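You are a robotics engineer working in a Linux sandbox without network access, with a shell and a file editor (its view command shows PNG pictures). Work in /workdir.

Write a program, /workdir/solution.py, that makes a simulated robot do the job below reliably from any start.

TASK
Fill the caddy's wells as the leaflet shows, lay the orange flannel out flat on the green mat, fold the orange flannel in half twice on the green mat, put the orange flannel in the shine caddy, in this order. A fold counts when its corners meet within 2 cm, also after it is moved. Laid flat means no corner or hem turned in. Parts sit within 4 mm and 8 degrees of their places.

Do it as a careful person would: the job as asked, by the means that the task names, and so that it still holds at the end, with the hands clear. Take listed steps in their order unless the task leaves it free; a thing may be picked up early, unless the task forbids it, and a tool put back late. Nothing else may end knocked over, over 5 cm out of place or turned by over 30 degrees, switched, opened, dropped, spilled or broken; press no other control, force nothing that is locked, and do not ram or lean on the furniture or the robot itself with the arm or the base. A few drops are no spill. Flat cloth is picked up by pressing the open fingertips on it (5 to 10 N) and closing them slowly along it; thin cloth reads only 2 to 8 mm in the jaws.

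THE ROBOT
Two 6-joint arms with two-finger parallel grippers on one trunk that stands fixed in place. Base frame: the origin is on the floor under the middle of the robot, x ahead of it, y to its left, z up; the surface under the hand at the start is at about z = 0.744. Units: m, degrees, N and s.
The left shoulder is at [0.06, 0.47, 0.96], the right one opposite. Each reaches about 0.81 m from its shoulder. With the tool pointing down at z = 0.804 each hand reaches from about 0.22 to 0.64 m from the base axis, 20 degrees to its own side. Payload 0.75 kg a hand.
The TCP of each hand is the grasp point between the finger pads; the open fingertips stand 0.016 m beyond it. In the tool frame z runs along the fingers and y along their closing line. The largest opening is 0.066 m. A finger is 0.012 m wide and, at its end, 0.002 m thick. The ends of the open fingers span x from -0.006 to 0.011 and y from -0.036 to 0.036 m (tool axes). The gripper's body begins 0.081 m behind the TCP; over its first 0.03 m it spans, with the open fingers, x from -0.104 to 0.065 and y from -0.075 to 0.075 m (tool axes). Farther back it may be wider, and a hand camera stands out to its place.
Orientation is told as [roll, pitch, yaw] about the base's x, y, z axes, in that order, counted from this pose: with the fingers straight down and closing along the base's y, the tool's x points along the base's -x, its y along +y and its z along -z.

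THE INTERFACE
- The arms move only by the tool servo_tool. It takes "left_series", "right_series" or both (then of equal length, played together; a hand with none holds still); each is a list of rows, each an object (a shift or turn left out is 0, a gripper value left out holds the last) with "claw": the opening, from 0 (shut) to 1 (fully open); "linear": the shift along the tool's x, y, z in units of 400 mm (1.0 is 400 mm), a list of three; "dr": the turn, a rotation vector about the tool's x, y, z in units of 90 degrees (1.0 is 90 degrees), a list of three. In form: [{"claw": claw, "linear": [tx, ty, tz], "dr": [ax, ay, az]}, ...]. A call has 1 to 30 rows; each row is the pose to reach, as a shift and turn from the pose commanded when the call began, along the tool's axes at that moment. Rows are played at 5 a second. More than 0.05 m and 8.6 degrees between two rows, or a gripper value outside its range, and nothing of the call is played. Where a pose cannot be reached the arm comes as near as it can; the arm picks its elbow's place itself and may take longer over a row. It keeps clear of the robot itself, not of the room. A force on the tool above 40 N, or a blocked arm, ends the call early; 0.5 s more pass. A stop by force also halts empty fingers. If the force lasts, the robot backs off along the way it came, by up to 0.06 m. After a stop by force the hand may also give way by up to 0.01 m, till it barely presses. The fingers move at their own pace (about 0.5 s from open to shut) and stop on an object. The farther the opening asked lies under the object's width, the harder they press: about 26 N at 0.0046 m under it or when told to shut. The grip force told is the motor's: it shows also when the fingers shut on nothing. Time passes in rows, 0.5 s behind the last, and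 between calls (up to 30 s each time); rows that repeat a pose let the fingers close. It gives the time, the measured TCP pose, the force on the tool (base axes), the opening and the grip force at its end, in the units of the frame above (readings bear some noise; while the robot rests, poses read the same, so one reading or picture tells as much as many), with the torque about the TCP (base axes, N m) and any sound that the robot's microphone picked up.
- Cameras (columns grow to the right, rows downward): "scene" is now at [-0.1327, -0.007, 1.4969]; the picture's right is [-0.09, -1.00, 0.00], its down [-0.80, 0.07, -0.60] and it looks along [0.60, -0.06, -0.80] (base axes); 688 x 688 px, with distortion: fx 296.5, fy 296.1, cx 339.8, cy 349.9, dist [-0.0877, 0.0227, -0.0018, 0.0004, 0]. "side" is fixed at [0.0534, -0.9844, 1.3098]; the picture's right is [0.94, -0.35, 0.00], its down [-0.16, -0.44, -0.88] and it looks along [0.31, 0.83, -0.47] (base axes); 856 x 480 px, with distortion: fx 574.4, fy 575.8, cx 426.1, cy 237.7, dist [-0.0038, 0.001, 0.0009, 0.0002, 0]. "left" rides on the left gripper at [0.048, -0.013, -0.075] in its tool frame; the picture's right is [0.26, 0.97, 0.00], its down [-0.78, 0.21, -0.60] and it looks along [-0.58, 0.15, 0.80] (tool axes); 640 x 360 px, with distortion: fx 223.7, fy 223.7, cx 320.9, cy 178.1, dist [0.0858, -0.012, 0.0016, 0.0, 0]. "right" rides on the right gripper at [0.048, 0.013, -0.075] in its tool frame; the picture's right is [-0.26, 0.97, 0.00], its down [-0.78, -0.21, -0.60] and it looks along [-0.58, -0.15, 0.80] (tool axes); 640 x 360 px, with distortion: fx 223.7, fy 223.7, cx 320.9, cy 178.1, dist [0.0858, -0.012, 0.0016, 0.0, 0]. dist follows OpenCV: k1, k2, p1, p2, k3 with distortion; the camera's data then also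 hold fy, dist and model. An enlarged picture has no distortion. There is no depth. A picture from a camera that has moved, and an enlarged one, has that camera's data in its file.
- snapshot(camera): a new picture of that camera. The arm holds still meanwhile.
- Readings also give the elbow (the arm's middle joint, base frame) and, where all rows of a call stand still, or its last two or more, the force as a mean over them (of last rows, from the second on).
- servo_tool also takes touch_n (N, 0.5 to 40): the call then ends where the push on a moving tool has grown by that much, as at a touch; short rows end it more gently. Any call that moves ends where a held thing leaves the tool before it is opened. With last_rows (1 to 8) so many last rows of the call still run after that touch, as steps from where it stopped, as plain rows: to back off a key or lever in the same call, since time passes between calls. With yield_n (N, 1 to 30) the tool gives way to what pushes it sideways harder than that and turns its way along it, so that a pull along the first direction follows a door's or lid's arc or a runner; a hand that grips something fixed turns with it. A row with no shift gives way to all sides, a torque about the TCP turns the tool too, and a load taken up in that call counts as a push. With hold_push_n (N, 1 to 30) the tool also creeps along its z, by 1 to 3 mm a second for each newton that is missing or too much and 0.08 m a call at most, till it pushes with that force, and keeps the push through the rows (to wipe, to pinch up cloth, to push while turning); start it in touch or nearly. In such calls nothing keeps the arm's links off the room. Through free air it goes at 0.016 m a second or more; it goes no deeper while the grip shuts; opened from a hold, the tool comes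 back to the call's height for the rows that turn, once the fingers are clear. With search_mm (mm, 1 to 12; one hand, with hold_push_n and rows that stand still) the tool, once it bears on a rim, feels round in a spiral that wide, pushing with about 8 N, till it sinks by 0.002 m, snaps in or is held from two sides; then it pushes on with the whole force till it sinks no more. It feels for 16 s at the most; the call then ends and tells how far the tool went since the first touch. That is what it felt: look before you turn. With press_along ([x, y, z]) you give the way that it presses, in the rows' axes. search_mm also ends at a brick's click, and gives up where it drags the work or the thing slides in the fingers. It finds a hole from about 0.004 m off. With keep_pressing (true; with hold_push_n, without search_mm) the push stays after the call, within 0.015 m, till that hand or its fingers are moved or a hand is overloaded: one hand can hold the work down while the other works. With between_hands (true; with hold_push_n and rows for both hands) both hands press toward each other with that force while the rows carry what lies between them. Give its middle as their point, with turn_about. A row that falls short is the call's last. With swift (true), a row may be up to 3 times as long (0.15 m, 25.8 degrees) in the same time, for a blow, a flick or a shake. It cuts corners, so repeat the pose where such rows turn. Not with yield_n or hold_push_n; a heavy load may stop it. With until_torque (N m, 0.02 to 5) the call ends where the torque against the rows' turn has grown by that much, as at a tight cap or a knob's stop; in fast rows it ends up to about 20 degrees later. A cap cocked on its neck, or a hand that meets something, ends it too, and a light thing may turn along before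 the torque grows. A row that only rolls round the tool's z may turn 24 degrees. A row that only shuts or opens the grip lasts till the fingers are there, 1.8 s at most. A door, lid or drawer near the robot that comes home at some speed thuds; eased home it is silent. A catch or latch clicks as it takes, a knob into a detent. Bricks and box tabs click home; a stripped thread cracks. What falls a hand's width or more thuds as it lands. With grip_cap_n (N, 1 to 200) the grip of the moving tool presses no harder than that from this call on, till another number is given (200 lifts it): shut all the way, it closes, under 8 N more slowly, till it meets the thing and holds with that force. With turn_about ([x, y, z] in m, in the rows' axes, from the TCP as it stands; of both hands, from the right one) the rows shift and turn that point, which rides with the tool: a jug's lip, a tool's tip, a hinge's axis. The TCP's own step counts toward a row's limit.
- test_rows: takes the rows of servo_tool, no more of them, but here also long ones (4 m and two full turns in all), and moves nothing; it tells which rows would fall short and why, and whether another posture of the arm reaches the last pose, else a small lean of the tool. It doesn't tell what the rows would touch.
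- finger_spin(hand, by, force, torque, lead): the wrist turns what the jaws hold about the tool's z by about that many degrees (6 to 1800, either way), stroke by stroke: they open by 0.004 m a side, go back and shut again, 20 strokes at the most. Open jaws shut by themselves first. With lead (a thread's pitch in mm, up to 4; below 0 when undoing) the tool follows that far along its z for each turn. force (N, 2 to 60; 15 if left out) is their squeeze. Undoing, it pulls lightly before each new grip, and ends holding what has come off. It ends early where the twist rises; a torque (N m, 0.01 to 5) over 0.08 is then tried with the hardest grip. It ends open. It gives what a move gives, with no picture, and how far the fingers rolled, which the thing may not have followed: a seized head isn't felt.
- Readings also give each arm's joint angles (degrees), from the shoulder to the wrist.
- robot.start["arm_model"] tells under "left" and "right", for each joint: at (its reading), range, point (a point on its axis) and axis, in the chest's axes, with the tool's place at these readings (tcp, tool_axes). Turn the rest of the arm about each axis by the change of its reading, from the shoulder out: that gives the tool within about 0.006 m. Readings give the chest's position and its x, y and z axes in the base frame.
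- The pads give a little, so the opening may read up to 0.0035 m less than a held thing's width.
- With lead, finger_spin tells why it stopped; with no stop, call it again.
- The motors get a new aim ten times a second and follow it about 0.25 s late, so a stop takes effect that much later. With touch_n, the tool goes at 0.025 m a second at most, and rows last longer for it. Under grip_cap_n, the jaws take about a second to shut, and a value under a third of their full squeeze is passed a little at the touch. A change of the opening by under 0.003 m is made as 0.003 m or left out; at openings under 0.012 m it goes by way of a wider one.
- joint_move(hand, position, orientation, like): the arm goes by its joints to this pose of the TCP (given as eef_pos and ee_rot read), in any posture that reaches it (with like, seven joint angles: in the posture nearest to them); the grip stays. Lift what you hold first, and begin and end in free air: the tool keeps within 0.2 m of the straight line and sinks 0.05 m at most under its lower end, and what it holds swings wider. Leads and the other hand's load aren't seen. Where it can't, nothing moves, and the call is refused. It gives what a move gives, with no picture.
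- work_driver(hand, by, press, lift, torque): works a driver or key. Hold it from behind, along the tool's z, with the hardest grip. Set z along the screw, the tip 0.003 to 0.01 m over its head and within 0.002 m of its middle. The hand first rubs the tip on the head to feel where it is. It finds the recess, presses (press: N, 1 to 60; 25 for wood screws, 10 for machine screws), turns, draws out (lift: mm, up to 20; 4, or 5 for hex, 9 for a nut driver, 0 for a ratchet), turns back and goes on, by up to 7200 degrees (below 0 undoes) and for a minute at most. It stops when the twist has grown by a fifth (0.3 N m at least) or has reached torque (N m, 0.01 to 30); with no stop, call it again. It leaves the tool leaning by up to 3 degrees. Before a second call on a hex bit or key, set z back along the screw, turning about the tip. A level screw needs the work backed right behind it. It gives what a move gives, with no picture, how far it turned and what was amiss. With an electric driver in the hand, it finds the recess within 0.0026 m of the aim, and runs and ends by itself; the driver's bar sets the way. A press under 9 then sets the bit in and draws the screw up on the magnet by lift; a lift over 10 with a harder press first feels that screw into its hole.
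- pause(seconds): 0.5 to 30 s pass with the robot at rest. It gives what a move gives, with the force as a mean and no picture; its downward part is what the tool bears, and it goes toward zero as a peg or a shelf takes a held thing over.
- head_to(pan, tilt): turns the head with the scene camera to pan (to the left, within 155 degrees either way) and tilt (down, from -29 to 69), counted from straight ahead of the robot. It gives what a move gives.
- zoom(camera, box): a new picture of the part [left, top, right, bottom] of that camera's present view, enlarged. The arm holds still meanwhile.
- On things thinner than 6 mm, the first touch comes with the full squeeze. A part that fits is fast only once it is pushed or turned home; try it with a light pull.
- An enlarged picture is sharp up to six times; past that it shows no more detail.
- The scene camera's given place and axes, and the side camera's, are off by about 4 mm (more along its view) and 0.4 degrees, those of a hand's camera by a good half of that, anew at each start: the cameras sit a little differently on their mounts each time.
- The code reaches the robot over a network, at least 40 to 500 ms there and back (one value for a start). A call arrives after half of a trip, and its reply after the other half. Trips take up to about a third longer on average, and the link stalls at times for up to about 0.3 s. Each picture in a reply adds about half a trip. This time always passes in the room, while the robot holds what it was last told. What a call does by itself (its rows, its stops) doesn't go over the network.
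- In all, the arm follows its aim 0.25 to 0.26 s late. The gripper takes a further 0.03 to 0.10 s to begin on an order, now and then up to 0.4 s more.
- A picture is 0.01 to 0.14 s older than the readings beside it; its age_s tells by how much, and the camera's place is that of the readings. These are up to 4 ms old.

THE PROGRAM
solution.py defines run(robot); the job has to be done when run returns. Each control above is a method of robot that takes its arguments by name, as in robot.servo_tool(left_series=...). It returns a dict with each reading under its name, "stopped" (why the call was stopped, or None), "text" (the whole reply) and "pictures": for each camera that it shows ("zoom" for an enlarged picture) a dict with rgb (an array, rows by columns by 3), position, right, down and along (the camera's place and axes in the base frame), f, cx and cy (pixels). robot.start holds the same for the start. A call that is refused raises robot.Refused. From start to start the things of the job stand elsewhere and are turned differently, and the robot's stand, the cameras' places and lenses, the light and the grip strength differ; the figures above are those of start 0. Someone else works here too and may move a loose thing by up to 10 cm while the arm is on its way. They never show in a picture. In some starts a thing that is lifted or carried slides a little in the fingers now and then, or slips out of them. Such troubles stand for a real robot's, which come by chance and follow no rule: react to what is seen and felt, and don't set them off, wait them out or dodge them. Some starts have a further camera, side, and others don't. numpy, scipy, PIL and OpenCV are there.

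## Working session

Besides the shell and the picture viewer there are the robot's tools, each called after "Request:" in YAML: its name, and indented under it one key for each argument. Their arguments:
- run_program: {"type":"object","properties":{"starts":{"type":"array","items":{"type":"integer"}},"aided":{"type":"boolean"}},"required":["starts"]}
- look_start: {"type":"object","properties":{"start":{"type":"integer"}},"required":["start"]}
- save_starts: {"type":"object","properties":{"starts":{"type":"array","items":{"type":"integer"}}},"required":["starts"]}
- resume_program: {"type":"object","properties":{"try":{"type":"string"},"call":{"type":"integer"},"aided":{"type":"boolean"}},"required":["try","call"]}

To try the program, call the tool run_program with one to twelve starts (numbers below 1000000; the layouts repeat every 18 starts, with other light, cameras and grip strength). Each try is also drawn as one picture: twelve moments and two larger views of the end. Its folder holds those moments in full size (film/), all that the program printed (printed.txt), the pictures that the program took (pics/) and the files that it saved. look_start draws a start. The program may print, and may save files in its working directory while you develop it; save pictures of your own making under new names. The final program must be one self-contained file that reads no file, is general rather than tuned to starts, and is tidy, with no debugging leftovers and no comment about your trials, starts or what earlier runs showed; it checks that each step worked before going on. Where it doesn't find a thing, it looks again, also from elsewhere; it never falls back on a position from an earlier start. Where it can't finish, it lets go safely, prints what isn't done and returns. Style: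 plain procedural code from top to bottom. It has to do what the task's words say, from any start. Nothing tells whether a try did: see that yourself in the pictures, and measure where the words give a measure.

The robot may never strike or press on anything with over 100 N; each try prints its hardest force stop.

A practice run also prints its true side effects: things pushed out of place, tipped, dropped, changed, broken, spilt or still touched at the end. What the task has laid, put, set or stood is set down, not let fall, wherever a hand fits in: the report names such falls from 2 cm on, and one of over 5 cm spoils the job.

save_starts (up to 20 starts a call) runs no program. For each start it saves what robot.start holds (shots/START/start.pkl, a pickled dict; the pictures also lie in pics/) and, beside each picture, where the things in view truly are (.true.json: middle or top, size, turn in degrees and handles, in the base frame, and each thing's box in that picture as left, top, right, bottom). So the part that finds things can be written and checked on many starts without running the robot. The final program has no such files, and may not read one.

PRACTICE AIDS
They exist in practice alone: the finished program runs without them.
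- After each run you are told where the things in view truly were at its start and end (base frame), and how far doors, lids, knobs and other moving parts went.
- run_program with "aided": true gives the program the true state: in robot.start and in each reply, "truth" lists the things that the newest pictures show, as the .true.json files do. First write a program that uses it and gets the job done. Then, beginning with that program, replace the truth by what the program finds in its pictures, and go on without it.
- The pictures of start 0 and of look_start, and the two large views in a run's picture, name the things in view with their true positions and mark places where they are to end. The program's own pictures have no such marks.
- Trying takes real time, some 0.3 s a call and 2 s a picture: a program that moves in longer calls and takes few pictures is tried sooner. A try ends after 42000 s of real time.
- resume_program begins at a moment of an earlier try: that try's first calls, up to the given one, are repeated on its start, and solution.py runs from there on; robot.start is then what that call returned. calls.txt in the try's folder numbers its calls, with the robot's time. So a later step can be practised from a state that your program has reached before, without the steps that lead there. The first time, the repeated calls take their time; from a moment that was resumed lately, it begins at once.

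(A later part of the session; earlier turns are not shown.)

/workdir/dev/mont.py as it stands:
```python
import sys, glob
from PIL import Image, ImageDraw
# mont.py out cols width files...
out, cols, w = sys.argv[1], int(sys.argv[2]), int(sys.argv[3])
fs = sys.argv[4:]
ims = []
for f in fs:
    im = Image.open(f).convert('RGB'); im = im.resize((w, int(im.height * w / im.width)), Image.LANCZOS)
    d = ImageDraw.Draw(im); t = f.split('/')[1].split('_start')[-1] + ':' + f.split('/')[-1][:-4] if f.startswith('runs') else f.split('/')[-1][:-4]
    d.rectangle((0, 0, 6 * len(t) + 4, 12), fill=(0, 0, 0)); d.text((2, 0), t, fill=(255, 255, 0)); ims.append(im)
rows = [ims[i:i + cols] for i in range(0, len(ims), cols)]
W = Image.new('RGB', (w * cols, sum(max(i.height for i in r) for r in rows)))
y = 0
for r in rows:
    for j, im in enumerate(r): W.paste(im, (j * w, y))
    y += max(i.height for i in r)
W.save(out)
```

```bash
cd /workdir && cat dev/dbg.py dev/build.sh dev/both.sh dev/resume.py dev/cache.py dev/e15.py dev/load.py dev/seq.py dev/peeks.py dev/corners.py; cat dev/old_cloth.py
```

```text
import pickle, time, copy, base64, zlib
CALLS = []
VIEWS = []
MARKS = {}
BASE = [0]
_command = command
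def command(name, **arguments):
    try:
        reply = _command(name, **arguments)
    except state["robot"].Refused as e:
        log("REFUSED", name, str(e)[:200]); raise
    if reply.get("truth"):
        state.setdefault("truth", {}).update({t["name"]: t for t in reply["truth"]})
    CALLS.append((name, arguments, {k: v for k, v in reply.items() if k not in ("pictures",)}))
    if reply.get("stopped"): log("STOPPED", name, str(reply["stopped"])[:150])
    return reply
def _keep(f):
    def g(*a, **k):
        v = f(*a, **k); VIEWS.append((len(CALLS), dict({k: x for k, x in v.items() if k != "rgb"}, truth=dict(state.get("truth", {}))))); return v
    return g
hand_view, scene_zoom, scene_view = _keep(hand_view), _keep(scene_zoom), _keep(scene_view)
def log(*a):
    with np.printoptions(precision=4, suppress=True, linewidth=250), open("log.txt", "a") as f:
        print(BASE[0] + len(CALLS), "t%.0f" % state["readings"]["clock"], *a, file=f)
def thing(name):
    return state.get("truth", {}).get(name) or [t for t in state["robot"].start["truth"] if t["name"] == name][0]
def show(hand, tag=""):
    p, R = hand_pose(hand); g, G = state["goal"][hand]; r = state["readings"]
    log(tag, hand, p, "miss", np.round((p - g) * 1000, 1), np.round(np.degrees(turn_between(G, R)), 1), "F", r[hand + "_wrist_force"], "w", r[hand + "_grip_width"], r[hand + "_finger_force"])
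def _plain():
    s = {k: v for k, v in state.items() if k not in ("robot", "lens", "readings")}
    s["lens"] = dict({k: v for k, v in state["lens"].items() if k not in ("rgb", "colours")}, shape=state["lens"]["rgb"].shape)
    s["readings"] = {k: v for k, v in state["readings"].items() if k not in ("pictures", "text", "truth")}
    return copy.deepcopy(s)
def mark(name):
    MARKS[name] = (BASE[0] + len(CALLS), _plain()); log("MARK", name); dump()
def restore(robot):
    n, s = pickle.loads(zlib.decompress(base64.b64decode(SAVED)))
    BASE[0] = n; state.update(s); state["robot"] = robot
    state["lens"]["rgb"] = np.zeros(state["lens"]["shape"], np.uint8)
    log("RESTORED", robot.start.get("clock"))
def dump():
    pickle.dump((CALLS, VIEWS, _plain()), open("log.pkl", "wb")); pickle.dump(MARKS, open("marks.pkl", "wb"))
def guarded(f):
    def run(robot):
        try:
            f(robot)
        except Exception:
            import traceback
            log(traceback.format_exc()); print(traceback.format_exc()[-400:])
        dump()
    return run
def prepare(robot):
    begin(robot)
    key = tuple(round(float(v), 2) for v in (state["lens"]["f"], state["lens"]["cx"]))
    known = [v for k, v in pickle.loads(zlib.decompress(base64.b64decode(CACHE))).items() if k[-2:] == key]
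    park(HANDS)
    if known:
        state.update(known[0])
        for hand in HANDS: state["goal"][hand] = hand_pose(hand)
        log("cached calibration")
    else:
        survey()
        for hand in HANDS:
            calibrate(hand); park([hand])
        mark("calibrated")
def cloth(tag=""):
    t = thing("orange flannel"); c = np.array(t["own_corners"])
    log("CLOTH", tag, t["lies_open"], t["own_corners"], "top", t["top_z"], "sides", np.linalg.norm(c - np.roll(c, 1, 0), axis=1))
    return c + np.r_[state["mat"][:2] - thing("green mat")["top"][:2], 0]
def look(tag, centre=None, r=0.22):
    m = state["mat"] if centre is None else centre
    scene_zoom(corners_of([m[0], m[1], 0], (r, r), MAT_Z if centre is None else centre[2]))
    return cloth(tag)
STYLE = {"walk": (0.32, 0.87), "push": 6, "stow": 0.045}
PEEK = set()
def pairs(c): return np.round(1000 * np.sort([np.linalg.norm(a - b) for i, a in enumerate(c) for b in c[:i]]))
def seen(tag):
    f = look_at_flannel(); VIEWS[-1][1]["tag"] = tag
    c = cloth("%s area %.3f sides %s gaps %s" % (tag, f["area"] / FLANNEL ** 2, np.round(f["sides"] * 1000), np.round(f["gaps"] * 1000))); mark(tag)
    log("PAIRS", pairs(c))
    return f, c
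def peek(hands, tag):
    for hand in hands:
        if tag in ("push", "shut", "up", "laid", "opened", "swept"):
            r = state["readings"]; g = state["goal"][hand]
            log("  ", tag, hand, tips_of(hand), "miss", np.round((hand_pose(hand)[0] - g[0]) * 1000, 1), "lean %.0f" % math.degrees(math.acos(min(-g[1][2, 2], 1))), "Fz", r[hand + "_wrist_force"][2], "w", r[hand + "_grip_width"], r[hand + "_finger_force"])
        if tag in PEEK and tag not in ("hang", "laid"): hand_view(hand, (140, 30, 500, 270)); VIEWS[-1][1]["tag"] = "s " + tag + " " + hand
    if tag in PEEK and tag in ("hang", "laid"):
        m = np.mean([tips_of(h) for h in hands], 0); m[2] = (m[2] + MAT_Z) / 2
        scene_zoom(corners_of([m[0], m[1], 0], (0.2, 0.2), m[2])); VIEWS[-1][1]["tag"] = "look " + tag; cloth(tag)
#!/bin/bash
# build.sh exp.py -> dev build with logging; build.sh -> final
cd /workdir
if [ -n "$1" ]; then cat dev/[1-8][0-9]_*.py dev/dbg.py "$@" > solution.py; else cat dev/[1-9][0-9]_*.py > solution.py; fi
python3 -m py_compile solution.py && wc -l solution.py; date
#!/bin/bash
# both.sh run : looks on top, hand snaps below
cd /workdir; r=${1:-$(ls -d runs/* | tail -1)}
python3 dev/peeks.py ${2:-7} $((1680/${2:-7})) look $r; cp pics/m.png pics/m1.png; python3 dev/peeks.py 7 240 "s " $r; python3 -c "
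from PIL import Image; import numpy as np
a,b=[np.array(Image.open('pics/'+n)) for n in ('m1.png','m.png')]; w=min(a.shape[1],b.shape[1]); Image.fromarray(np.vstack([a[:,:w],b[:,:w]])).save('pics/m.png')"; cut -c1-220 $r/log.txt | grep -v MARK | sed -E 's/ top 0.*//'
import sys, pickle, base64, zlib
m = pickle.load(open(sys.argv[1] + '/marks.pkl', 'rb'))[sys.argv[2]]
open('/workdir/dev/_state.py', 'w').write('\nSAVED = %r\n' % base64.b64encode(zlib.compress(pickle.dumps(m))))
print('call', m[0], 'clock', m[1]['readings']['clock'])
import glob, pickle, base64, zlib, sys
out = {}
for f in sorted(glob.glob('/workdir/runs/*/marks.pkl')):
    m = pickle.load(open(f, 'rb')).get('calibrated')
    if m and (len(sys.argv) < 2 or f.split('/')[-2].split('start')[-1] in sys.argv[1:]):
        s = m[1]
        out[tuple(round(float(v), 3) for v in s['mount']['left'][0]) + tuple(round(float(v), 2) for v in (s['lens']['f'], s['lens']['cx']))] = {k: s[k] for k in ('errors', 'mat', 'caddy', 'scene errors')}
open('/workdir/dev/_cache.py', 'w').write('\nCACHE = %r\n' % base64.b64encode(zlib.compress(pickle.dumps(out))))
print(len(out), list(out)[:3])

@guarded
def run(robot):
    restore(robot)
    f, c = seen("look")
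    first_fold(f); park(HANDS)
    f, c = seen("look fold1")
    PEEK.update(["up", "hang"])
    second_fold(f); park(HANDS)
    f, c = seen("look fold2")
    stow(f); park(["right"])
    scene_zoom(corners_of(state["caddy"], CADDY_HALF + 0.02, DECK_Z)); VIEWS[-1][1]["tag"] = "look end"
    log("PAIRS", pairs(cloth("end")))
import glob, pickle, json, os, sys
for _f in sorted(glob.glob('/workdir/dev/[1-8][0-9]_*.py')): exec(compile(open(_f).read(), _f, 'exec'))
from PIL import Image
np.set_printoptions(precision=4, suppress=True, linewidth=220)
def saveim(p, a): Image.fromarray(np.clip(a, 0, 255).astype(np.uint8)).save(p)
def load_run(run):
    """calls, views (with rgb, 'call', 'file'), state"""
    calls, views, st = pickle.load(open(run + '/log.pkl', 'rb'))
    fs = [f for f in sorted(glob.glob(run + '/pics/*.png'), key=lambda f: int(os.path.basename(f).split('_')[0])) if not os.path.basename(f).startswith('000')]
    out = []; fs = fs[len(fs) - len(views):]
    for (k, v), f in zip(views, fs):
        v = dict(v); v['rgb'] = np.array(Image.open(f).convert('RGB')); v['call'] = k; v['file'] = f; v.pop('colours', None); out.append(v)
    assert len(fs) == len(views), (len(fs), len(views))
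    return calls, out, st
def truth_of(start):
    return {t['name']: t for t in json.load(open(f'/workdir/shots/{start % 18}/pics/000_scene.true.json'))['things']}
def num(run): return int(run.rstrip('/').split('start')[-1])
def tool_view(v):
    return placed(v, v['mount'][0], v['mount'][1])
def replay_aims(calls):
    """commanded pose per hand after each call (valid while no stops)"""
    aim={}; out=[]
    for name,args,rep in calls:
        if name=='joint_move':
            aim[args['hand']]=(np.array(args['position']),Rotation.from_euler('xyz',args['orientation'],degrees=True).as_matrix()@FINGERS_DOWN)
        if name=='servo_tool':
            for h in HANDS:
                if h+'_series' in args and h in aim:
                    r=args[h+'_series'][-1]; p,R=aim[h]
                    aim[h]=(p+R@np.array(r.get('linear',[0,0,0]))*.4, R@turn(np.array(r.get('dr',[0,0,0]))*math.pi/2))
                    if rep['stopped'] or 'hold_push_n' in args: aim.pop(h)
        out.append(dict(aim))
    return out
def rep_pose(rep,h):
    return np.array(rep[h+'_eef_pos']),Rotation.from_euler('xyz',rep[h+'_ee_rot'],degrees=True).as_matrix()@FINGERS_DOWN
def jac(h,q):
    p,R=pose_of(h,q); J=np.zeros((6,6))
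    for i in range(6):
        p2,R2=pose_of(h,q+np.eye(6)[i]*1e-5); J[:3,i]=(p2-p)/1e-5; J[3:,i]=turn_between(R,R2)/1e-5
    return J
# seq.py size runs... : one row per run with the top views of each look
exec(open('dev/tips.py').read().split("if __name__")[0])
size=int(sys.argv[1]); rows=[]
for run in sys.argv[2:]:
    calls,views,st=load_run(run); state.update(st); ims=[]
    off=np.r_[st['mat'][:2]-truth_of(num(run))['green mat']['top'][:2],0]
    for v in views:
        if not v.get('tag','').startswith(('look','fold')): continue
        t=v['truth']['orange flannel']; m=np.array(t['centre']); f=map_flannel(v,m-.25,m+.25)
        if f is None: ims.append(np.zeros((size,size,3),np.uint8)); continue
        describe(f); f['true']=np.array(t['own_corners'])+off; f['view']=v; f['open']=t['lies_open']; ims.append(draw(f,size))
    rows.append(ims)
n=max(len(r) for r in rows)
saveim('pics/m.png',np.vstack([np.hstack(r+[np.zeros((size,size,3),np.uint8)]*(n-len(r))) for r in rows]))
# peeks.py cols width tags(comma) run:from-to ... : montage of tagged views
exec(open('dev/load.py').read())
cols,w,tags=int(sys.argv[1]),int(sys.argv[2]),sys.argv[3].split(','); ims=[]
for a in sys.argv[4:]:
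    run,_,rng=a.partition(':'); lo,hi=map(int,rng.split('-')) if rng else (0,1e9)
    calls,views,st=load_run(run)
    for v in views:
        n=int(os.path.basename(v['file']).split('_')[0])
        if lo<=n<=hi and v.get('tag','').startswith(tuple(tags)):
            im=v['rgb']; h=int(w*im.shape[0]/im.shape[1]); im=cv2.resize(im,(w,h),interpolation=cv2.INTER_AREA)
            cv2.putText(im,'%d:%d %s'%(num(run),n,v['tag']),(2,12),0,.42,(255,255,0),1,cv2.LINE_AA); ims.append(im)
rows=[ims[i:i+cols] for i in range(0,len(ims),cols)]; out=[]
for r in rows:
    h=max(i.shape[0] for i in r); row=np.zeros((h,w*cols,3),np.uint8)
    for j,i in enumerate(r): row[:i.shape[0],j*w:j*w+w]=i
    out.append(row)
saveim('pics/m.png',np.vstack(out))
# corners.py run:filenum ... : enlarged crops round the true corners
exec(open('dev/load.py').read())
rows=[]
for a in sys.argv[1:]:
    run,_,ns=a.partition(':'); calls,views,st=load_run(run); state.update(st)
    off=np.r_[st['caddy'][:2]+[.01,.325]-truth_of(num(run))['green mat']['top'][:2],0]
    for n in ns.split(','):
        v=[v for v in views if int(os.path.basename(v['file']).split('_')[0])==int(n)][0]
        c=np.array(v['truth']['orange flannel']['own_corners'])+off; ims=[]
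        for p in c[np.argsort(np.arctan2(*(c-c.mean(0))[:,1::-1].T))]:
            u=project(v,p); s=np.linalg.norm(project(v,p+[0,.04,0])-u); k=110/s
            im=cv2.warpAffine(v['rgb'],np.array([[k,0,110-k*u[0]],[0,k,110-k*u[1]]]),(220,220),flags=cv2.INTER_CUBIC)
            cv2.circle(im,(110,110),3,(0,255,255),1); cv2.putText(im,'%d:%s x%.2f z%d'%(num(run),n,p[0],(p[2]-.744)*1000),(2,12),0,.42,(255,255,0),1,cv2.LINE_AA); ims.append(im)
        rows.append(np.hstack(ims))
rows+=[rows[0]*0]*(len(rows)%2)
saveim('pics/m.png',np.vstack([np.hstack(rows[i:i+2]) for i in range(0,len(rows),2)]))


# ---------------------------------------------------------------- handling cloth

FINGERTIP = np.array([0.003, 0.0, TIP])  # midway between the ends of the fingers, in tool axes
PINCH_WIDTH = 0.045
# Points that enclose the gripper's body, the housing on its front and the camera on its back, in tool axes.
HAND_HULL = np.array([[x, y, z] for x in (-0.035, 0.035) for y in (-0.075, 0.075) for z in (-0.075, -0.15)]
                     + [[x, y, z] for x, z in ((-0.104, -0.081), (-0.13, -0.11), (-0.11, -0.15), (0.068, -0.06))
                        for y in (-0.028, 0.028)])


def tips_at(point, axes):
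    return point - axes @ FINGERTIP, axes


def tips_of(hand):
    position, axes = hand_pose(hand)
    return position + axes @ FINGERTIP


def shifted(pose, shift):
    return pose[0] + shift, pose[1]


def level(vector):
    return unit(at_height(vector, 0.0))


def surface_at(point):
    if np.all(np.abs(to_frame(state["caddy"], point)[:2]) < CADDY_HALF):
        return at_height(point, TRAY_Z)
    return at_height(point, MAT_Z if np.all(np.abs(to_frame(state["mat"], point)[:2]) < MAT_HALF + 0.01) else BENCH_Z)


def is_free(hand, position, axes):
    """Whether a pose is within reach, with a little to spare, and clear of the robot's stand and the leaflet."""
    hull = position + HAND_HULL @ axes.T
    beyond = to_frame(state["mat"], hull)[:, 0] - MAT_HALF - 0.5 * (hull[:, 2] - BENCH_Z)
    return bool(not np.any((hull[:, 0] < PLATFORM_X + 0.005) & (hull[:, 2] < PLATFORM_Z + 0.005))
                and not np.any((beyond > 0) & (hull[:, 2] < 1.03) & (hull[:, 1] < state["mat"][1] + 0.13))
                and within_reach(hand, position + 0.012 * outward(hand, position) - 0.01 * UP, axes))


def leaning(hand, point, facing, toward, leans):
    """The first free pose with the fingertips at a point, among those that lean toward a direction by these degrees."""
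    for lean in leans:
        pose = tips_at(point, tool_axes(facing, math.radians(lean) * toward))
        if is_free(hand, *pose):
            return pose
    return None


def carrying(hand, point, facing, least=0):
    """A free pose with the fingertips at a point, or as near it as there is one, leaning no more than it must."""
    home = at_height(SHOULDER[hand] + 0.35 * heading(-0.7 * SIDE[hand]), max(point[2], 0.9))
    for share in np.linspace(0, 1, 41):
        place = point + share * (home - point)
        pose = (leaning(hand, place, facing, outward(hand, place), range(least, 85, 3))
                or leaning(hand, place, facing, -heading(0), range(3, 31, 3)))
        if pose is not None:
            return pose
    raise Trouble("a place is out of reach")


def grip_at(hand, point, inward, width=PINCH_WIDTH, slack=60, ways=(1, -1)):
    """A grip that sets one fingertip on a point of the cloth and the other outward of it, or None."""
    best = None
    for offset in sorted(range(-slack, slack + 1, 15), key=abs):
        closing = turn(UP * math.radians(offset)) @ inward
        for way in ways:
            facing = bearing(closing) + way * math.pi / 2
            roll = wrapped(facing - bearing(outward(hand, point)))
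            cost = abs(offset) / 60 + (roll / 4) ** 2
            if abs(roll) < 2.7 and (best is None or cost < best["cost"]):
                pose = leaning(hand, surface_at(point) - closing * width / 2, facing, heading(facing),
                               sorted(range(-45, 46, 3), key=abs))
                cost += math.inf if pose is None else (math.acos(min(-pose[1][2, 2], 1.0)) / 0.7) ** 2
                if cost < (math.inf if best is None else best["cost"]):
                    best = {"pose": pose, "point": point, "closing": closing, "way": way, "width": width, "cost": cost}
    return best


def facing_for(grip, closing):
    """Which way the hand of a grip faces when its jaws close along a direction."""
    return bearing(closing) + grip["way"] * math.pi / 2


def apart(poses):
    """Whether the two hands are clear of each other in these poses."""
    hulls = [poses[hand][0] + HAND_HULL @ poses[hand][1].T for hand in HANDS]
    return any((hulls[0] @ heading(angle)).min() > (hulls[1] @ heading(angle)).max() for angle in np.arange(0, 3.2, 0.2))


def approach(poses, height=0.09):
    """Brings hands from where they are to a height over their poses, keeping well above the bench."""
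    paths = {}
    for hand, pose in poses.items():
        above = shifted(pose, height * UP)
        on_way = blend(hand, state["goal"][hand], above, 0.6, True)
        paths[hand] = [(at_height(on_way[0], max(on_way[0][2], 0.93)), on_way[1]), above]
    follow(paths, step=0.045, swing=True)


def holding(hands):
    return [hand for hand in hands if opening(hand) > 0.0006]


def pinch(grips, push=6.0):
    """Presses the open fingertips down and closes them along the cloth, the outer one toward the inner one."""
    set_jaws({hand: grip["width"] for hand, grip in grips.items()})
    approach({hand: grip["pose"] for hand, grip in grips.items()})
    follow({hand: [shifted(grip["pose"], 0.012 * UP)] for hand, grip in grips.items()}, step=0.025)
    follow({hand: [grip["pose"]] for hand, grip in grips.items()}, step=0.006)
    play({hand: [state["aim"][hand]] * 3 for hand in grips}, hold_push_n=push)
    peek(grips, "push")
    shut = {hand: shifted(grip["pose"], grip["closing"] * grip["width"] / 2) for hand, grip in grips.items()}
    follow({hand: [pose] for hand, pose in shut.items()}, step=0.0025, jaws=0.0, hold_push_n=push)
    peek(grips, "shut")
    set_jaws({hand: 0.0 for hand in grips})
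    follow({hand: [shifted(pose, 0.025 * UP + 0.008 * grips[hand]["closing"])] for hand, pose in shut.items()},
           step=0.012)
    set_jaws({hand: 0.0 for hand in grips})
    for hand in grips:
        reset_aim(hand)
    peek(grips, "up")
    return len(holding(grips)) == len(grips)


def lay_off(ways):
    """Opens the jaws at the bench and strokes the held ends flat, each hand moving off in its direction."""
    poses = {hand: state["goal"][hand] for hand in ways}
    follow({hand: [shifted(poses[hand], 0.015 * way + STYLE["rise"] * UP)] for hand, way in ways.items()}, step=0.004, jaws=0.03)
    peek(ways, "opened")
    follow({hand: [shifted(poses[hand], 0.045 * way + (STYLE["rise"] + 0.004) * UP)] for hand, way in ways.items()}, step=0.01)
    peek(ways, "swept")
    follow({hand: [shifted(poses[hand], 0.045 * way + 0.09 * UP)] for hand, way in ways.items()})


def give_up_grips(grips):
    """Lowers what the hands have just pinched and lets it go."""
    follow({hand: [shifted(grip["pose"], grip["closing"] * grip["width"] / 2 + 0.003 * UP)]
            for hand, grip in grips.items()}, step=0.012)
    lay_off({hand: -grip["closing"] for hand, grip in grips.items()})


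# ---------------------------------------------------------------- laying the flannel flat

def work_place():
    """The frame on the mat where the flannel is laid: as near the middle between the arms as the mat allows."""
    wanted = to_frame(state["mat"], [0.40, 0.0, 0.0])
    return np.r_[from_frame(state["mat"], np.clip(wanted, -0.033, 0.033))[:2], state["mat"][2]]


def grip_on_tip(hand, tip):
    depth = STYLE["depth"] if tip["corner"] > 0.3 else 0.036
    return grip_at(hand, tip["point"] + depth * tip["inward"], tip["inward"])


def drag_out(flannel):
    """Lifts the flannel by one end and trails it across the mat, so that it lies long with a corner at the far end."""
    options = [(tip["corner"] - 0.3 * grip["cost"] - 2 * np.linalg.norm(grip["point"] - SHOULDER[hand]), hand, grip)
               for hand in HANDS for tip in flannel["tips"] for grip in [grip_on_tip(hand, tip)] if grip]
    if not options:
        raise Trouble("the flannel is out of reach")
    _, hand, grip = max(options, key=lambda option: option[0])
    if not pinch({hand: grip}):
        return give_up_grips({hand: grip})
    place, side = work_place(), SIDE[hand]
    end = 0.19 if hand == "left" else 0.13
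    points = [at_height(grip["point"], 0.86), at_height(0.6 * grip["point"] + 0.4 * place, 1.06)] + list(from_frame(
        place, [[-0.03, side * (end - back), z] for back, z in ((0.33, 1.10), (0.28, 1.04), (0.15, 0.9), (0.03, 0.78),
                                                                (0.0, MAT_Z + 0.003))]))
    facings = [bearing(outward(hand, point)) for point in points]
    facings[0] = facing_for(grip, grip["closing"])
    follow({hand: [carrying(hand, point, facing) for point, facing in zip(points, facings)]}, swing=True, step=0.04)
    lay_off({hand: side * heading(place[2] + math.pi / 2)})


def best_pair(flannel):
    """Grips for both hands on the two tips that seem most like neighbouring corners, or None."""
    options = {hand: [(tip, grip) for tip in flannel["tips"] for grip in [grip_on_tip(hand, tip)] if grip]
               for hand in HANDS}
    trailing = work_place()[0] + 0.06
    best, found = -math.inf, None
    for a, left in options["left"]:
        for b, right in options["right"]:
            gap, span = left["point"] - right["point"], np.linalg.norm(a["point"] - b["point"])
            if np.linalg.norm(gap) > 0.14 and gap[1] > -0.02 and apart({"left": left["pose"], "right": right["pose"]}):
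                sure = [tip["corner"] + 0.2 * (tip["point"][0] > trailing) for tip in (a, b)]
                score = (sum(sure) + 3 * min(span, FLANNEL) - 0.15 * (left["cost"] + right["cost"])
                         - 15 * max(span - FLANNEL - 0.015, 0) * min(sure))
                if score > best:
                    best, found = score, {"left": dict(left, tip=a), "right": dict(right, tip=b)}
    return found


def span_between_hands():
    return np.linalg.norm(tips_of("left") - tips_of("right"))


def pull_taut():
    """Lets the hands creep apart in turn until the cloth between them holds them back."""
    for hand in HANDS * 2:
        before = span_between_hands()
        away = SIDE[hand] * level(tips_of("left") - tips_of("right"))
        play({hand: [state["aim"][hand]] * 10}, hold_push_n=3, press_along=(state["aim"][hand][1].T @ away).tolist())
        take_stock(hand)
        reset_aim(hand)
        log("STRETCH", before, span_between_hands(), opening("left"), opening("right"))
        if span_between_hands() < before + 0.018 or span_between_hands() > 0.30:
            break


def spread(grips):
    """Hangs the flannel between both hands and lays it down toward the robot."""
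    if not pinch(grips):
        return give_up_grips(grips)
    place, gap = work_place(), grips["left"]["point"] - grips["right"]["point"]
    ahead = unit(np.cross(gap, UP))
    turned_over = sum(grip["tip"]["inward"] @ ahead for grip in grips.values()) < 0
    inward = {hand: heading(place[2] - SIDE[hand] * math.pi / 4) for hand in HANDS}
    facings = {hand: facing_for(grips[hand], -inward[hand] if turned_over else inward[hand]) for hand in HANDS}
    for hand, grip in grips.items():
        first = facing_for(grip, grip["closing"])
        if abs(wrapped(first - bearing(outward(hand, place))) + wrapped(facings[hand] - first)) > 2.6:
            facings[hand] += math.pi
    log("TURNED", turned_over)

    def poses(x, z, half):
        middle = max(0.0, half - 0.16 - to_frame(state["mat"], place)[1])
        for least in range(0, 46, 5):
            both = {hand: carrying(hand, from_frame(place, [x, middle + SIDE[hand] * half, z]), facings[hand], least)
                    for hand in HANDS}
            if apart(both):
                break
        return both

    def carry(points, half, **options):
        legs = [poses(x, z, half) for x, z in points]
        follow({hand: [leg[hand] for leg in legs] for hand in HANDS}, **options)

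    follow({hand: [shifted(state["goal"][hand], 0.08 * UP)] for hand in HANDS})
    carry([(0.0, 1.05)], np.linalg.norm(gap) / 2)
    if min(grip["tip"]["corner"] for grip in grips.values()) < 0.4 or np.linalg.norm(gap) < FLANNEL - 0.06:
        pull_taut()
        half = span_between_hands() / 2 - 0.003
    else:
        half = np.linalg.norm(gap) / 2
    end = 0.02 - FLANNEL / 2
    carry([(end + 0.29, 1.03)], half)
    peek(grips, "hang")
    carry([(end + 0.28, 0.99), (end + 0.20, 0.915), (end + 0.11, 0.835), (end + 0.035, 0.77)], half, step=0.025)
    carry([(end, MAT_Z + 0.002)], half, step=0.012)
    peek(grips, "laid")
    lay_off({hand: -inward[hand] for hand in HANDS})


# ---------------------------------------------------------------- folding

def fold_over(grips, targets, inwards):
    """Carries pinched edges over in an arc to their targets, from which the folded cloth runs inward."""
    paths = {}
    for hand, grip in grips.items():
        start, end = surface_at(grip["point"]), targets[hand]
        first = facing_for(grip, grip["closing"])
        swing = wrapped(facing_for(grip, -inwards[hand]) - first)
        height = STYLE["apex"] * np.linalg.norm(end - start) / 2
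        paths[hand] = [carrying(hand, start + share * (end - start) + rise * height * UP, first + swing * share)
                       for share, rise in ((0.2, 0.52), (0.4, 0.93), (0.5, 1.0), (0.6, 0.93), (0.8, 0.5), (0.93, 0.2),
                                           (1.0, 0.0))]
    follow({hand: path[:3] for hand, path in paths.items()}, step=0.018)
    peek(grips, "apex")
    follow({hand: path[3:] for hand, path in paths.items()}, step=0.015)
    peek(grips, "laid")
    lay_off({hand: -inwards[hand] for hand in grips})


def diagonal(box, corner):
    return unit(unit(box[corner - 1] - box[corner]) + unit(box[(corner + 1) % 4] - box[corner]))


def first_fold(flannel):
    """Brings the far corners onto the near ones."""
    box, depth = flannel["box"], STYLE["depth"]
    pairs = {"left": (0, 1), "right": (3, 2)}
    grips = {hand: grip_at(hand, box[far] + depth * diagonal(box, far), diagonal(box, far))
             for hand, (far, _) in pairs.items()}
    if not pinch(grips):
        return give_up_grips(grips)
    inwards = {hand: diagonal(box, near) for hand, (_, near) in pairs.items()}
    fold_over(grips, {hand: at_height(box[near] + depth * inwards[hand], MAT_Z + 0.004)
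                      for hand, (_, near) in pairs.items()}, inwards)
    return True


def second_fold(flannel):
    """Brings one short end onto the other, with the hand on that side."""
    box, depth = flannel["box"], STYLE["depth2"]
    ends = {"left": (box[0] + box[1]) / 2, "right": (box[2] + box[3]) / 2}
    hand, other = min((HANDS, HANDS[::-1]), key=lambda order: np.linalg.norm(ends[order[1]] - SHOULDER[order[0]]))
    along = unit(ends[other] - ends[hand])
    grips = {hand: grip_at(hand, ends[hand] + depth * along, along)}
    if not pinch(grips):
        return give_up_grips(grips)
    fold_over(grips, {hand: at_height(ends[other] - depth * along, MAT_Z + 0.007)}, {hand: -along})
    return True
```

```bash
cd /workdir && ls runs | tail -40; ls runs/023_start12 runs/023_start12/pics | head -80; cat runs/023_start12/log.txt | cut -c1-300
```

```text
006_start16
006_start3
006_start5
006_start7
007_start16
007_start3
007_start5
007_start7
008_start1
008_start12
008_start14
008_start16
008_start3
008_start5
008_start7
008_start9
009_start0
009_start1
009_start11
009_start12
009_start14
009_start16
009_start3
009_start5
009_start7
009_start9
010_start12
011_start12
012_start12
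013_start12
014_start12
015_start12
016_start12
017_start12
018_start12
019_start12
020_start12
021_start12
022_start12
023_start12
runs/023_start12:
calls.txt
film
film.png
log.pkl
log.txt
marks.pkl
pics
printed.txt
solution.py

runs/023_start12/pics:
065_zoom.json
065_zoom.png
066_scene.json
066_scene.png
067_zoom.json
067_zoom.png
092_scene.json
092_scene.png
093_zoom.json
093_zoom.png
106_zoom.json
106_zoom.png
120_zoom.json
120_zoom.png
130_zoom.json
130_zoom.png
133_zoom.json
133_zoom.png
143_scene.json
143_scene.png
144_zoom.json
144_zoom.png
156_zoom.json
156_zoom.png
158_zoom.json
158_zoom.png
166_zoom.json
166_zoom.png
49 t100 RESTORED 100.4
51 t100 CLOTH look area 1.020 sides [275. 272. 277. 266.] gaps [ 5. 12.  2.  2.] 0.98 [[0.53, 0.068, 0.745], [0.515, -0.203, 0.745], [0.248, -0.188, 0.754], [0.269, 0.078, 0.745]] top 0.755 sides [0.2612 0.2714 0.2676 0.267 ]
51 t100 MARK look
51 t100 PAIRS [261. 267. 268. 271. 373. 381.]
57 t112    push left [0.3953 0.055  0.7484] miss [0.6 1.  4.4] lean 0 Fz 8.4 w 0.0449 0.9
57 t112    push right [ 0.3865 -0.1642  0.7475] miss [2.8 1.3 3.4] lean 0 Fz 9.5 w 0.0451 0.4
59 t122    shut left [0.3957 0.0546 0.7482] miss [1.1 0.7 4.2] lean 0 Fz 7.0 w 0.0024 14.5
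59 t122    shut right [ 0.3871 -0.1633  0.7475] miss [3.3 2.2 3.4] lean 0 Fz 9.0 w 0.0019 33.0
62 t125    up left [0.3975 0.0531 0.7769] miss [ 2.8 -0.9  2.9] lean 0 Fz -3.0 w 0.0022 14.8
62 t125    up right [ 0.3871 -0.1649  0.7768] miss [3.4 0.7 2.8] lean 0 Fz -3.9 w 0.0019 33.3
65 t134    laid left [0.3252 0.0636 0.7503] miss [ 0.6  1.8 -0.7] lean 0 Fz 2.4 w 0.0022 15.0
65 t134    laid right [ 0.325 -0.16   0.749] miss [-0.6 -1.9 -2. ] lean 0 Fz 3.5 w 0.0019 32.9
72 t148 CLOTH look fold1 area 0.519 sides [273. 134. 282. 137.] gaps [6. 4. 2. 4.] 0.52 [[0.453, 0.08, 0.748], [0.455, -0.188, 0.746], [0.452, -0.188, 0.745], [0.439, 0.077, 0.756]] top 0.76 sides [0.0164 0.268  0.0032 0.2655]
72 t148 MARK look fold1
72 t148 PAIRS [  3.  16. 266. 266. 268. 268.]
78 t160    push right [ 0.3688 -0.044   0.7487] miss [2.6 4.7 4.7] lean 0 Fz 9.5 w 0.0447 0.2
80 t164    shut right [ 0.3704 -0.0435  0.7483] miss [4.2 5.  4.3] lean 0 Fz 8.8 w 0.0037 23.2
82 t167    up right [ 0.3682 -0.0472  0.78  ] miss [2.1 1.6 1. ] lean 0 Fz -4.7 w 0.0037 22.5
90 t178    push right [ 0.4424 -0.0459  0.7486] miss [1.9 3.7 4.6] lean 0 Fz 9.0 w 0.0445 0.3
92 t183    shut right [ 0.4429 -0.045   0.7483] miss [2.4 4.6 4.4] lean 0 Fz 8.6 w 0.0037 32.9
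94 t185    up right [ 0.4408 -0.0474  0.7607] miss [0.5 2.4 1.7] lean 0 Fz -5.1 w 0.0037 33.0
100 t196    push left [ 0.3417 -0.0501  0.75  ] miss [-1.2 -1.5  1. ] lean 32 Fz 3.6 w 0.0396 0.0
102 t205    up left [ 0.3443 -0.0529  0.7504] miss [ 1.3 -4.   1.3] lean 32 Fz 2.5 w 0.0049 9.3
106 t210 CLOTH hang 0.1 [[0.446, -0.211, 0.784], [0.424, -0.235, 0.772], [0.429, -0.209, 0.769], [0.428, -0.204, 0.771]] top 0.914 sides [0.0233 0.0347 0.0266 0.0055]
107 t214    laid left [ 0.3423 -0.0286  0.7564] miss [-0.7 -3.5  5.4] lean 32 Fz -1.8 w 0.0046 6.8
107 t214    laid right [ 0.441  -0.0234  0.7545] miss [0.4 1.1 3.5] lean 2 Fz 3.7 w 0.0037 32.9
115 t232 CLOTH look fold2 area 0.289 sides [152. 128. 145. 159.] gaps [ 0.  6.  1. 22.] 0.29 [[0.465, -0.115, 0.754], [0.447, -0.154, 0.746], [0.448, -0.152, 0.745], [0.433, -0.149, 0.746]] top 0.763 sides [0.0474 0.0437 0.0024 0.0153]
115 t232 MARK look fold2
115 t232 PAIRS [ 2. 15. 15. 42. 44. 47.]
121 t244    push right [ 0.3956 -0.0475  0.7494] miss [3.2 0.6 5.4] lean 0 Fz 11.1 w 0.0451 0.5
123 t253    shut right [ 0.3955 -0.044   0.7492] miss [3.  4.  5.2] lean 0 Fz 10.5 w 0.0024 6.7
125 t255    up right [ 0.3938 -0.0476  0.7751] miss [1.4 0.6 1.1] lean 0 Fz -5.5 w 0.0024 6.3
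128 t261 CLOTH hang 0.25 [[0.475, -0.259, 0.768], [0.456, -0.414, 0.791], [0.468, -0.26, 0.745], [0.44, -0.246, 0.745]] top 0.887 sides [0.0439 0.1578 0.1612 0.0313]
135 t277 CLOTH end 0.29 [[0.474, -0.261, 0.772], [0.385, -0.462, 0.747], [0.46, -0.276, 0.741], [0.439, -0.246, 0.745]] top 0.79 sides [0.0467 0.2212 0.2006 0.0368]
135 t277 PAIRS [ 37.  37.  47. 201. 221. 223.]
```

```bash
cd /workdir && python3 dev/mont.py pics/m.png 3 560 runs/023_start12/pics/067_zoom.png runs/023_start12/pics/093_zoom.png runs/023_start12/pics/130_zoom.png runs/023_start12/pics/144_zoom.png runs/023_start12/pics/106_zoom.png runs/023_start12/pics/120_zoom.png; ls runs/023_start12/film; cat runs/023_start12/calls.txt | sed -n 95,116p | cut -c1-150
```

```text
00_100s.png
01_107s.png
02_121s.png
03_136s.png
04_148s.png
05_166s.png
06_175s.png
07_194s.png
08_216s.png
09_232s.png
10_252s.png
11_278s.png
95 185.4 s zoom
96 186.7 s servo_tool
97 191.7 s servo_tool
98 193.2 s servo_tool
99 194.2 s servo_tool
100 195.6 s servo_tool
101 203.8 s servo_tool
102 204.8 s servo_tool
103 205.0 s zoom
104 207.3 s servo_tool
105 209.7 s servo_tool
106 210.0 s zoom
107 214.5 s servo_tool
108 216.0 s servo_tool
109 217.0 s servo_tool
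110 219.2 s servo_tool
111 220.6 s servo_tool
112 226.7 s servo_tool
113 232.1 s servo_tool
114 232.4 s snapshot
115 232.8 s zoom
116 237.7 s servo_tool
```

View /workdir/pics/m.png

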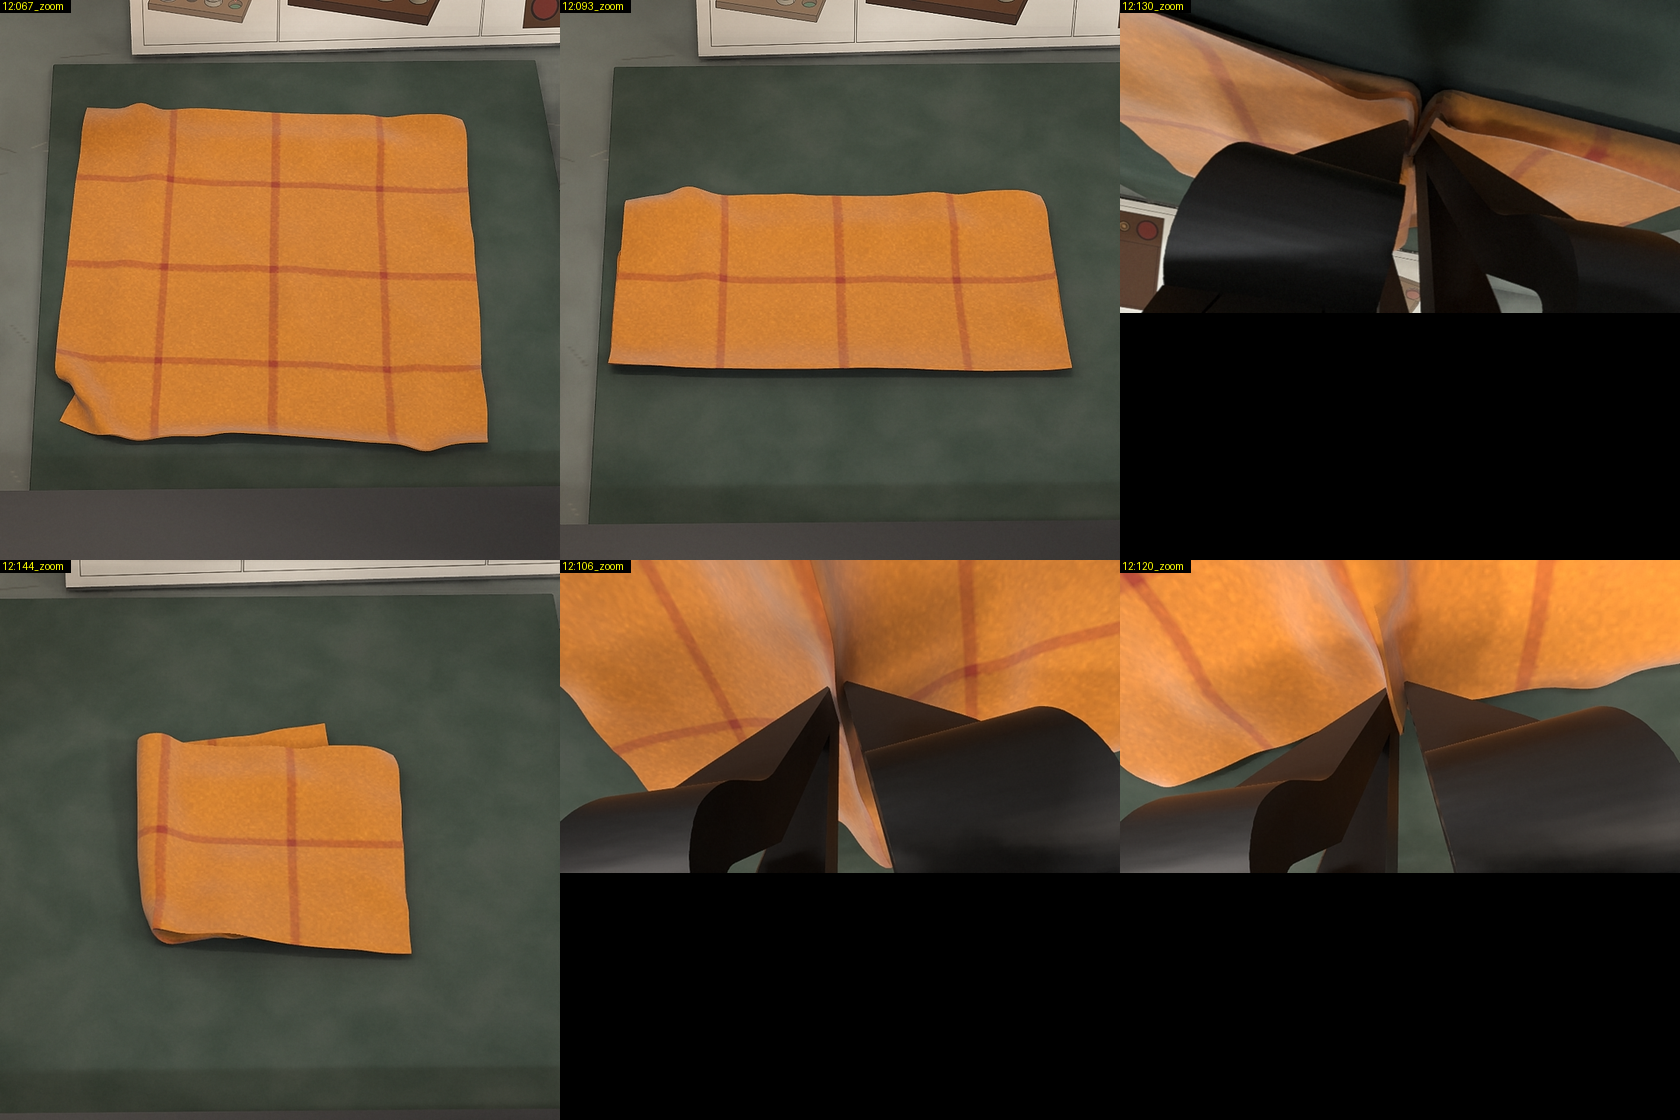

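```bash
cd /workdir && cat dev/tips.py | head -40; cat dev/e8.py dev/e9.py dev/e10.py | cut -c1-200; python3 dev/seq.py 200 runs/009_start*
```

```text
# tips.py runs... : draws the tips found in the zooms of runs
exec(open('dev/load.py').read())
def flannels(run):
    calls,views,st=load_run(run); state.update(st); out=[]
    wide=[v for v in views if not v.get('hand') and 'dist' in v]
    if wide: state['tint']=bench_tint(wide[0])
    for v in views:
        if v.get('hand') or 'dist' in v or 'orange flannel' not in v.get('truth',{}): continue
        t=v['truth']['orange flannel']
        if t['top_z']>0.82: continue
        c=np.array(t['own_corners'])+np.r_[st['mat'][:2]-truth_of(num(run))['green mat']['top'][:2],0]
        if np.abs(project(v,np.array(t['centre']))-344).max()>200: continue
        m=np.array(t['centre']); f=map_flannel(v,m-.23,m+.23)
        if f is None: continue
        describe(f); f['true']=c; f['view']=v; f['open']=t['lies_open']; out.append(f)
    return out
def draw(f,size=400):
    lo,hi=f['outline'].min(0),f['outline'].max(0); m=(lo+hi)/2; r=max((hi-lo).max()/2+.02,.17)
    g=level_grid(m-r,m+r,2*r/size,CLOTH_Z)[:size,:size][::-1,::-1]
    im=np.ascontiguousarray(sample(f['view']['rgb'],project(f['view'],g)))
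    P=lambda p:(int((m[1]+r-p[1])/(2*r)*size),int((m[0]+r-p[0])/(2*r)*size))
    for c in f['true']: cv2.circle(im,P(c),7,(0,255,255),1)
    for t in f['tips']:
        cv2.line(im,P(t['point']),P(t['point']+.02*t['inward']),(0,0,255),1)
        cv2.putText(im,'%d'%(100*t['corner']),P(t['point']-.012*t['inward']+[0,.008,0]),0,.42,(255,255,255),1,cv2.LINE_AA)
    cv2.putText(im,'%d:%s %.2f a%.2f'%(num(f['view']['file'].split('/')[1]),f['view']['file'].split('/')[-1][:3],f['open'],f['area']/FLANNEL**2),(2,12),0,.42,(255,255,0),1,cv2.LINE_AA)
    return im
def grid_of(ims,cols):
    ims=ims+[ims[0]*0]*(-len(ims)%cols); return np.vstack([np.hstack(ims[i:i+cols]) for i in range(0,len(ims),cols)])
if __name__=='__main__' and len(sys.argv)>1:
    fs=[f for run in sys.argv[1:] for f in flannels(run)]
    saveim('pics/m.png',grid_of([draw(f,320) for f in fs],5))

import os
def seen(tag):
    f = look_at_flannel(); VIEWS[-1][1]["tag"] = tag
    c = cloth("%s area %.3f sides %s gaps %s" % (tag, f["area"] / FLANNEL ** 2, np.round(f["sides"] * 1000), np.round(f["gaps"] * 1000))); mark(tag)
    return f, c

def near_look(tag, point, r=0.05):
    scene_zoom(corners_of([point[0], point[1], 0], (r, r), point[2])); VIEWS[-1][1]["tag"] = tag

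def pinch2(grips, push=5.0, cap=200):
    set_jaws({hand: grip["width"] for hand, grip in grips.items()}, grip_cap_n=cap)
    approach({hand: grip["pose"] for hand, grip in grips.items()})
    follow({hand: [shifted(grip["pose"], 0.012 * UP)] for hand, grip in grips.items()}, step=0.025)
    follow({hand: [grip["pose"]] for hand, grip in grips.items()}, step=0.006)
    play({hand: [state["aim"][hand]] * 3 for hand in grips}, hold_push_n=push)
    peek(grips, "push")
    follow({hand: [shifted(grip["pose"], 0.004 * grip["closing"])] for hand, grip in grips.items()}, step=0.0005, jaws=0.0, hold_push_n=push)
    peek(grips, "shut")
    follow({hand: [shifted(grip["pose"], 0.025 * UP + 0.02 * grip["closing"])] for hand, grip in grips.items()}, step=0.012)
    set_jaws({hand: 0.0 for hand in grips})
    for hand in grips:
        reset_aim(hand)
    peek(grips, "up")
    return len(holding(grips)) == len(grips)

def try_fold(flannel, V):
    box = flannel["box"]; pairs = {"left": (0, 1, 3), "right": (3, 2, 0)}; grips = {}; inwards = {}; offs = {}
    for hand, (far, near, other) in pairs.items():
        v = V[hand]; s, a = unit(box[near] - box[far]), unit(box[other] - box[far])
        c = unit(v["c"][0] * s + v["c"][1] * a); offs[hand] = v["L"] * (-v["c"][0] * s + v["c"][1] * a) / np.hypot(*v["c"]) + v["e"] * a
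        grips[hand] = grip_at(hand, box[far] + v["L"] * c + v["e"] * a, c, v["w"], ways=(-int(SIDE[hand]),) if v["c"][1] == 0 else (1, -1))
        inwards[hand] = unit(-v["c"][0] * s + v["c"][1] * a)
    log("GRIPS", [(g["closing"], g["cost"]) for g in grips.values()])
    PEEK.update(["up", "opened"])
    pinch2(grips, cap=V["cap"])
    c = cloth("lifted")
    paths = {}
    for hand, grip in grips.items():
        near = c[np.argmin(np.linalg.norm(c - box[pairs[hand][1]], axis=1))]
        start, end = surface_at(grip["point"]), at_height(near + offs[hand] - V[hand].get("over", 0) * inwards[hand], MAT_Z + V[hand]["z"])
        first = facing_for(grip, grip["closing"]); swing = wrapped(facing_for(grip, -inwards[hand]) - first)
        height = V["apex"] * np.linalg.norm(end - start) / 2
        paths[hand] = []
        for share, rise in ((0.2, 0.52), (0.4, 0.93), (0.5, 1.0), (0.6, 0.93), (0.8, 0.5), (0.93, 0.2), (1.0, 0.0)):
            point = start + share * (end - start) + rise * height * UP
            tilt = int(V[hand]["tilt"] * np.clip(share * 2.5 - 1, 0, 1))
            pose = leaning(hand, point, first + swing * share, inwards[hand], range(tilt, 0, -3)) if tilt else None
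            paths[hand].append(pose or carrying(hand, point, first + swing * share))
    follow({hand: path[:3] for hand, path in paths.items()}, step=0.018)
    follow({hand: path[3:] for hand, path in paths.items()}, step=0.015)
    peek(grips, "laid"); cloth("laid")
    poses = {hand: state["goal"][hand] for hand in HANDS}
    follow({hand: [shifted(poses[hand], -V[hand]["open"] / 2 * inwards[hand])] for hand in HANDS}, step=0.004, jaws=V["left"]["open"])
    peek(grips, "opened"); cloth("opened")
    follow({hand: [shifted(poses[hand], -(V[hand]["open"] / 2 + 0.04) * inwards[hand] + V[hand]["rise"] * UP)] for hand in HANDS}, step=0.01)
    peek(grips, "swept"); cloth("swept")
    follow({hand: [shifted(state["goal"][hand], 0.09 * UP)] for hand in HANDS})
    park(HANDS)
    f, c = seen("fold1")

@guarded
def run(robot):
    restore(robot)
    flannel, c = seen("look")
    k = os.urandom(1)[0]
    log("VARIANT", k, time.time(), VARIANTS[k % len(VARIANTS)])
    try_fold(flannel, VARIANTS[k % len(VARIANTS)])

def seen(tag):
    f = look_at_flannel(); VIEWS[-1][1]["tag"] = tag
    c = cloth("%s area %.3f sides %s gaps %s" % (tag, f["area"] / FLANNEL ** 2, np.round(f["sides"] * 1000), np.round(f["gaps"] * 1000))); mark(tag)
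    return f, c

def touch(hand, point, facing, push, width=0.0, **opts):
    pose = carrying(hand, surface_at(point), facing)
    set_jaws({hand: width})
    approach({hand: pose})
    follow({hand: [shifted(pose, 0.015 * UP)]}, step=0.025)
    follow({hand: [pose]}, step=0.006)
    if push: play({hand: [state["aim"][hand]] * 3}, hold_push_n=push, **opts)
    peek([hand], "push")
    return pose

def up(hand):
    follow({hand: [shifted(state["goal"][hand], 0.04 * UP)]}); reset_aim(hand)

@guarded
def run(robot):
    restore(robot)
    f, c = seen("look")
    box = f["box"]
    d = diagonal(box, 1)
    # pats
    for p in (box[1] + 0.025 * d, box[1] + 0.04 * heading(0) + 0.008 * heading(-1.57)):
        touch("left", p, bearing(d) + math.pi / 2, 5); up("left")
    park(["left"]); f, c = seen("look pat"); box = f["box"]
    # pinned wipes
    touch("right", box.mean(0) + [0.0, -0.03, 0], math.pi / 2 * 0.6, 8, 0.05, keep_pressing=True)
    for k in (1, 0):
        d = diagonal(box, k)
        pose = touch("left", box[k] + 0.08 * d, wrapped(bearing(d) + math.pi / 2, math.pi) - (math.pi if k == 1 else 0) * 0, 2)
        follow({"left": [shifted(pose, -0.095 * d)]}, step=0.01, hold_push_n=2)
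        peek(["left"], "swept"); cloth("wiped")
        up("left")
    up("right")
    park(HANDS); f, c = seen("look wipe"); box = f["box"]
    # float wipe of the near right corner without a pin
    d = diagonal(box, 2)
    pose = carrying("right", surface_at(box[2] + 0.06 * d) + 0.002 * UP, bearing(d) - math.pi / 2)
    set_jaws({"right": 0.0}); approach({"right": pose})
    follow({"right": [shifted(pose, 0.015 * UP), pose]}, step=0.012); settle(["right"])
    peek(["right"], "push")
    follow({"right": [shifted(pose, -0.075 * d)]}, step=0.01); peek(["right"], "swept"); up("right")
    park(HANDS); f, c = seen("look float")

def seen(tag):
    f = look_at_flannel(); VIEWS[-1][1]["tag"] = tag
    c = cloth("%s area %.3f sides %s gaps %s" % (tag, f["area"] / FLANNEL ** 2, np.round(f["sides"] * 1000), np.round(f["gaps"] * 1000))); mark(tag)
    return f, c

def snap(hand, tag):
    hand_view(hand, (200, 70, 440, 230)); VIEWS[-1][1]["tag"] = "s " + tag + " %.1f" % (opening(hand) * 1000)

def trial(hand, tag, middle, closing, width, last=0.0, push=5):
    grip = grip_at(hand, middle + closing * width / 2, closing, width, slack=0)
    set_jaws({hand: width}); approach({hand: grip["pose"]})
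    follow({hand: [shifted(grip["pose"], 0.012 * UP)]}, step=0.025)
    follow({hand: [grip["pose"]]}, step=0.006)
    play({hand: [state["aim"][hand]] * 3}, hold_push_n=push)
    peek([hand], "push"); snap(hand, tag)
    for k, w in enumerate(np.linspace(width, last, 5)[1:]):
        follow({hand: [shifted(grip["pose"], 0.001 * (k + 1) * closing)]}, step=0.0005, jaws=w, hold_push_n=push)
        snap(hand, tag)
    peek([hand], "shut")
    follow({hand: [shifted(grip["pose"], 0.04 * UP)]}, step=0.012); reset_aim(hand)
    peek([hand], "up"); snap(hand, tag + " up"); cloth(tag)
    follow({hand: [shifted(grip["pose"], 0.008 * UP)]}, step=0.012)
    set_jaws({hand: 0.05}, 3); snap(hand, tag + " open")
    follow({hand: [shifted(grip["pose"], 0.05 * UP)]}, step=0.02); snap(hand, tag + " off")
    park([hand])
    return seen("look " + tag)[0]["box"]

@guarded
def run(robot):
    restore(robot)
    f, c = seen("look")
    box = f["box"]
    d = diagonal(box, 3)
    box = trial("right", "A", box[3] + 0.0075 * d, d, 0.045)
    box = trial("right", "B", (box[2] + box[3]) / 2 - 0.002 * heading(1.57), heading(1.57), 0.045)
    box = trial("right", "C", box.mean(0) + [0.04, -0.04, 0], heading(1.57), 0.045, 0.005)
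    box = trial("right", "D", box.mean(0) + [-0.04, 0.03, 0], heading(1.57), 0.045)
    d = diagonal(box, 3)
    box = trial("right", "E", box[3] + 0.03 * d, np.cross(UP, d), 0.04)
```

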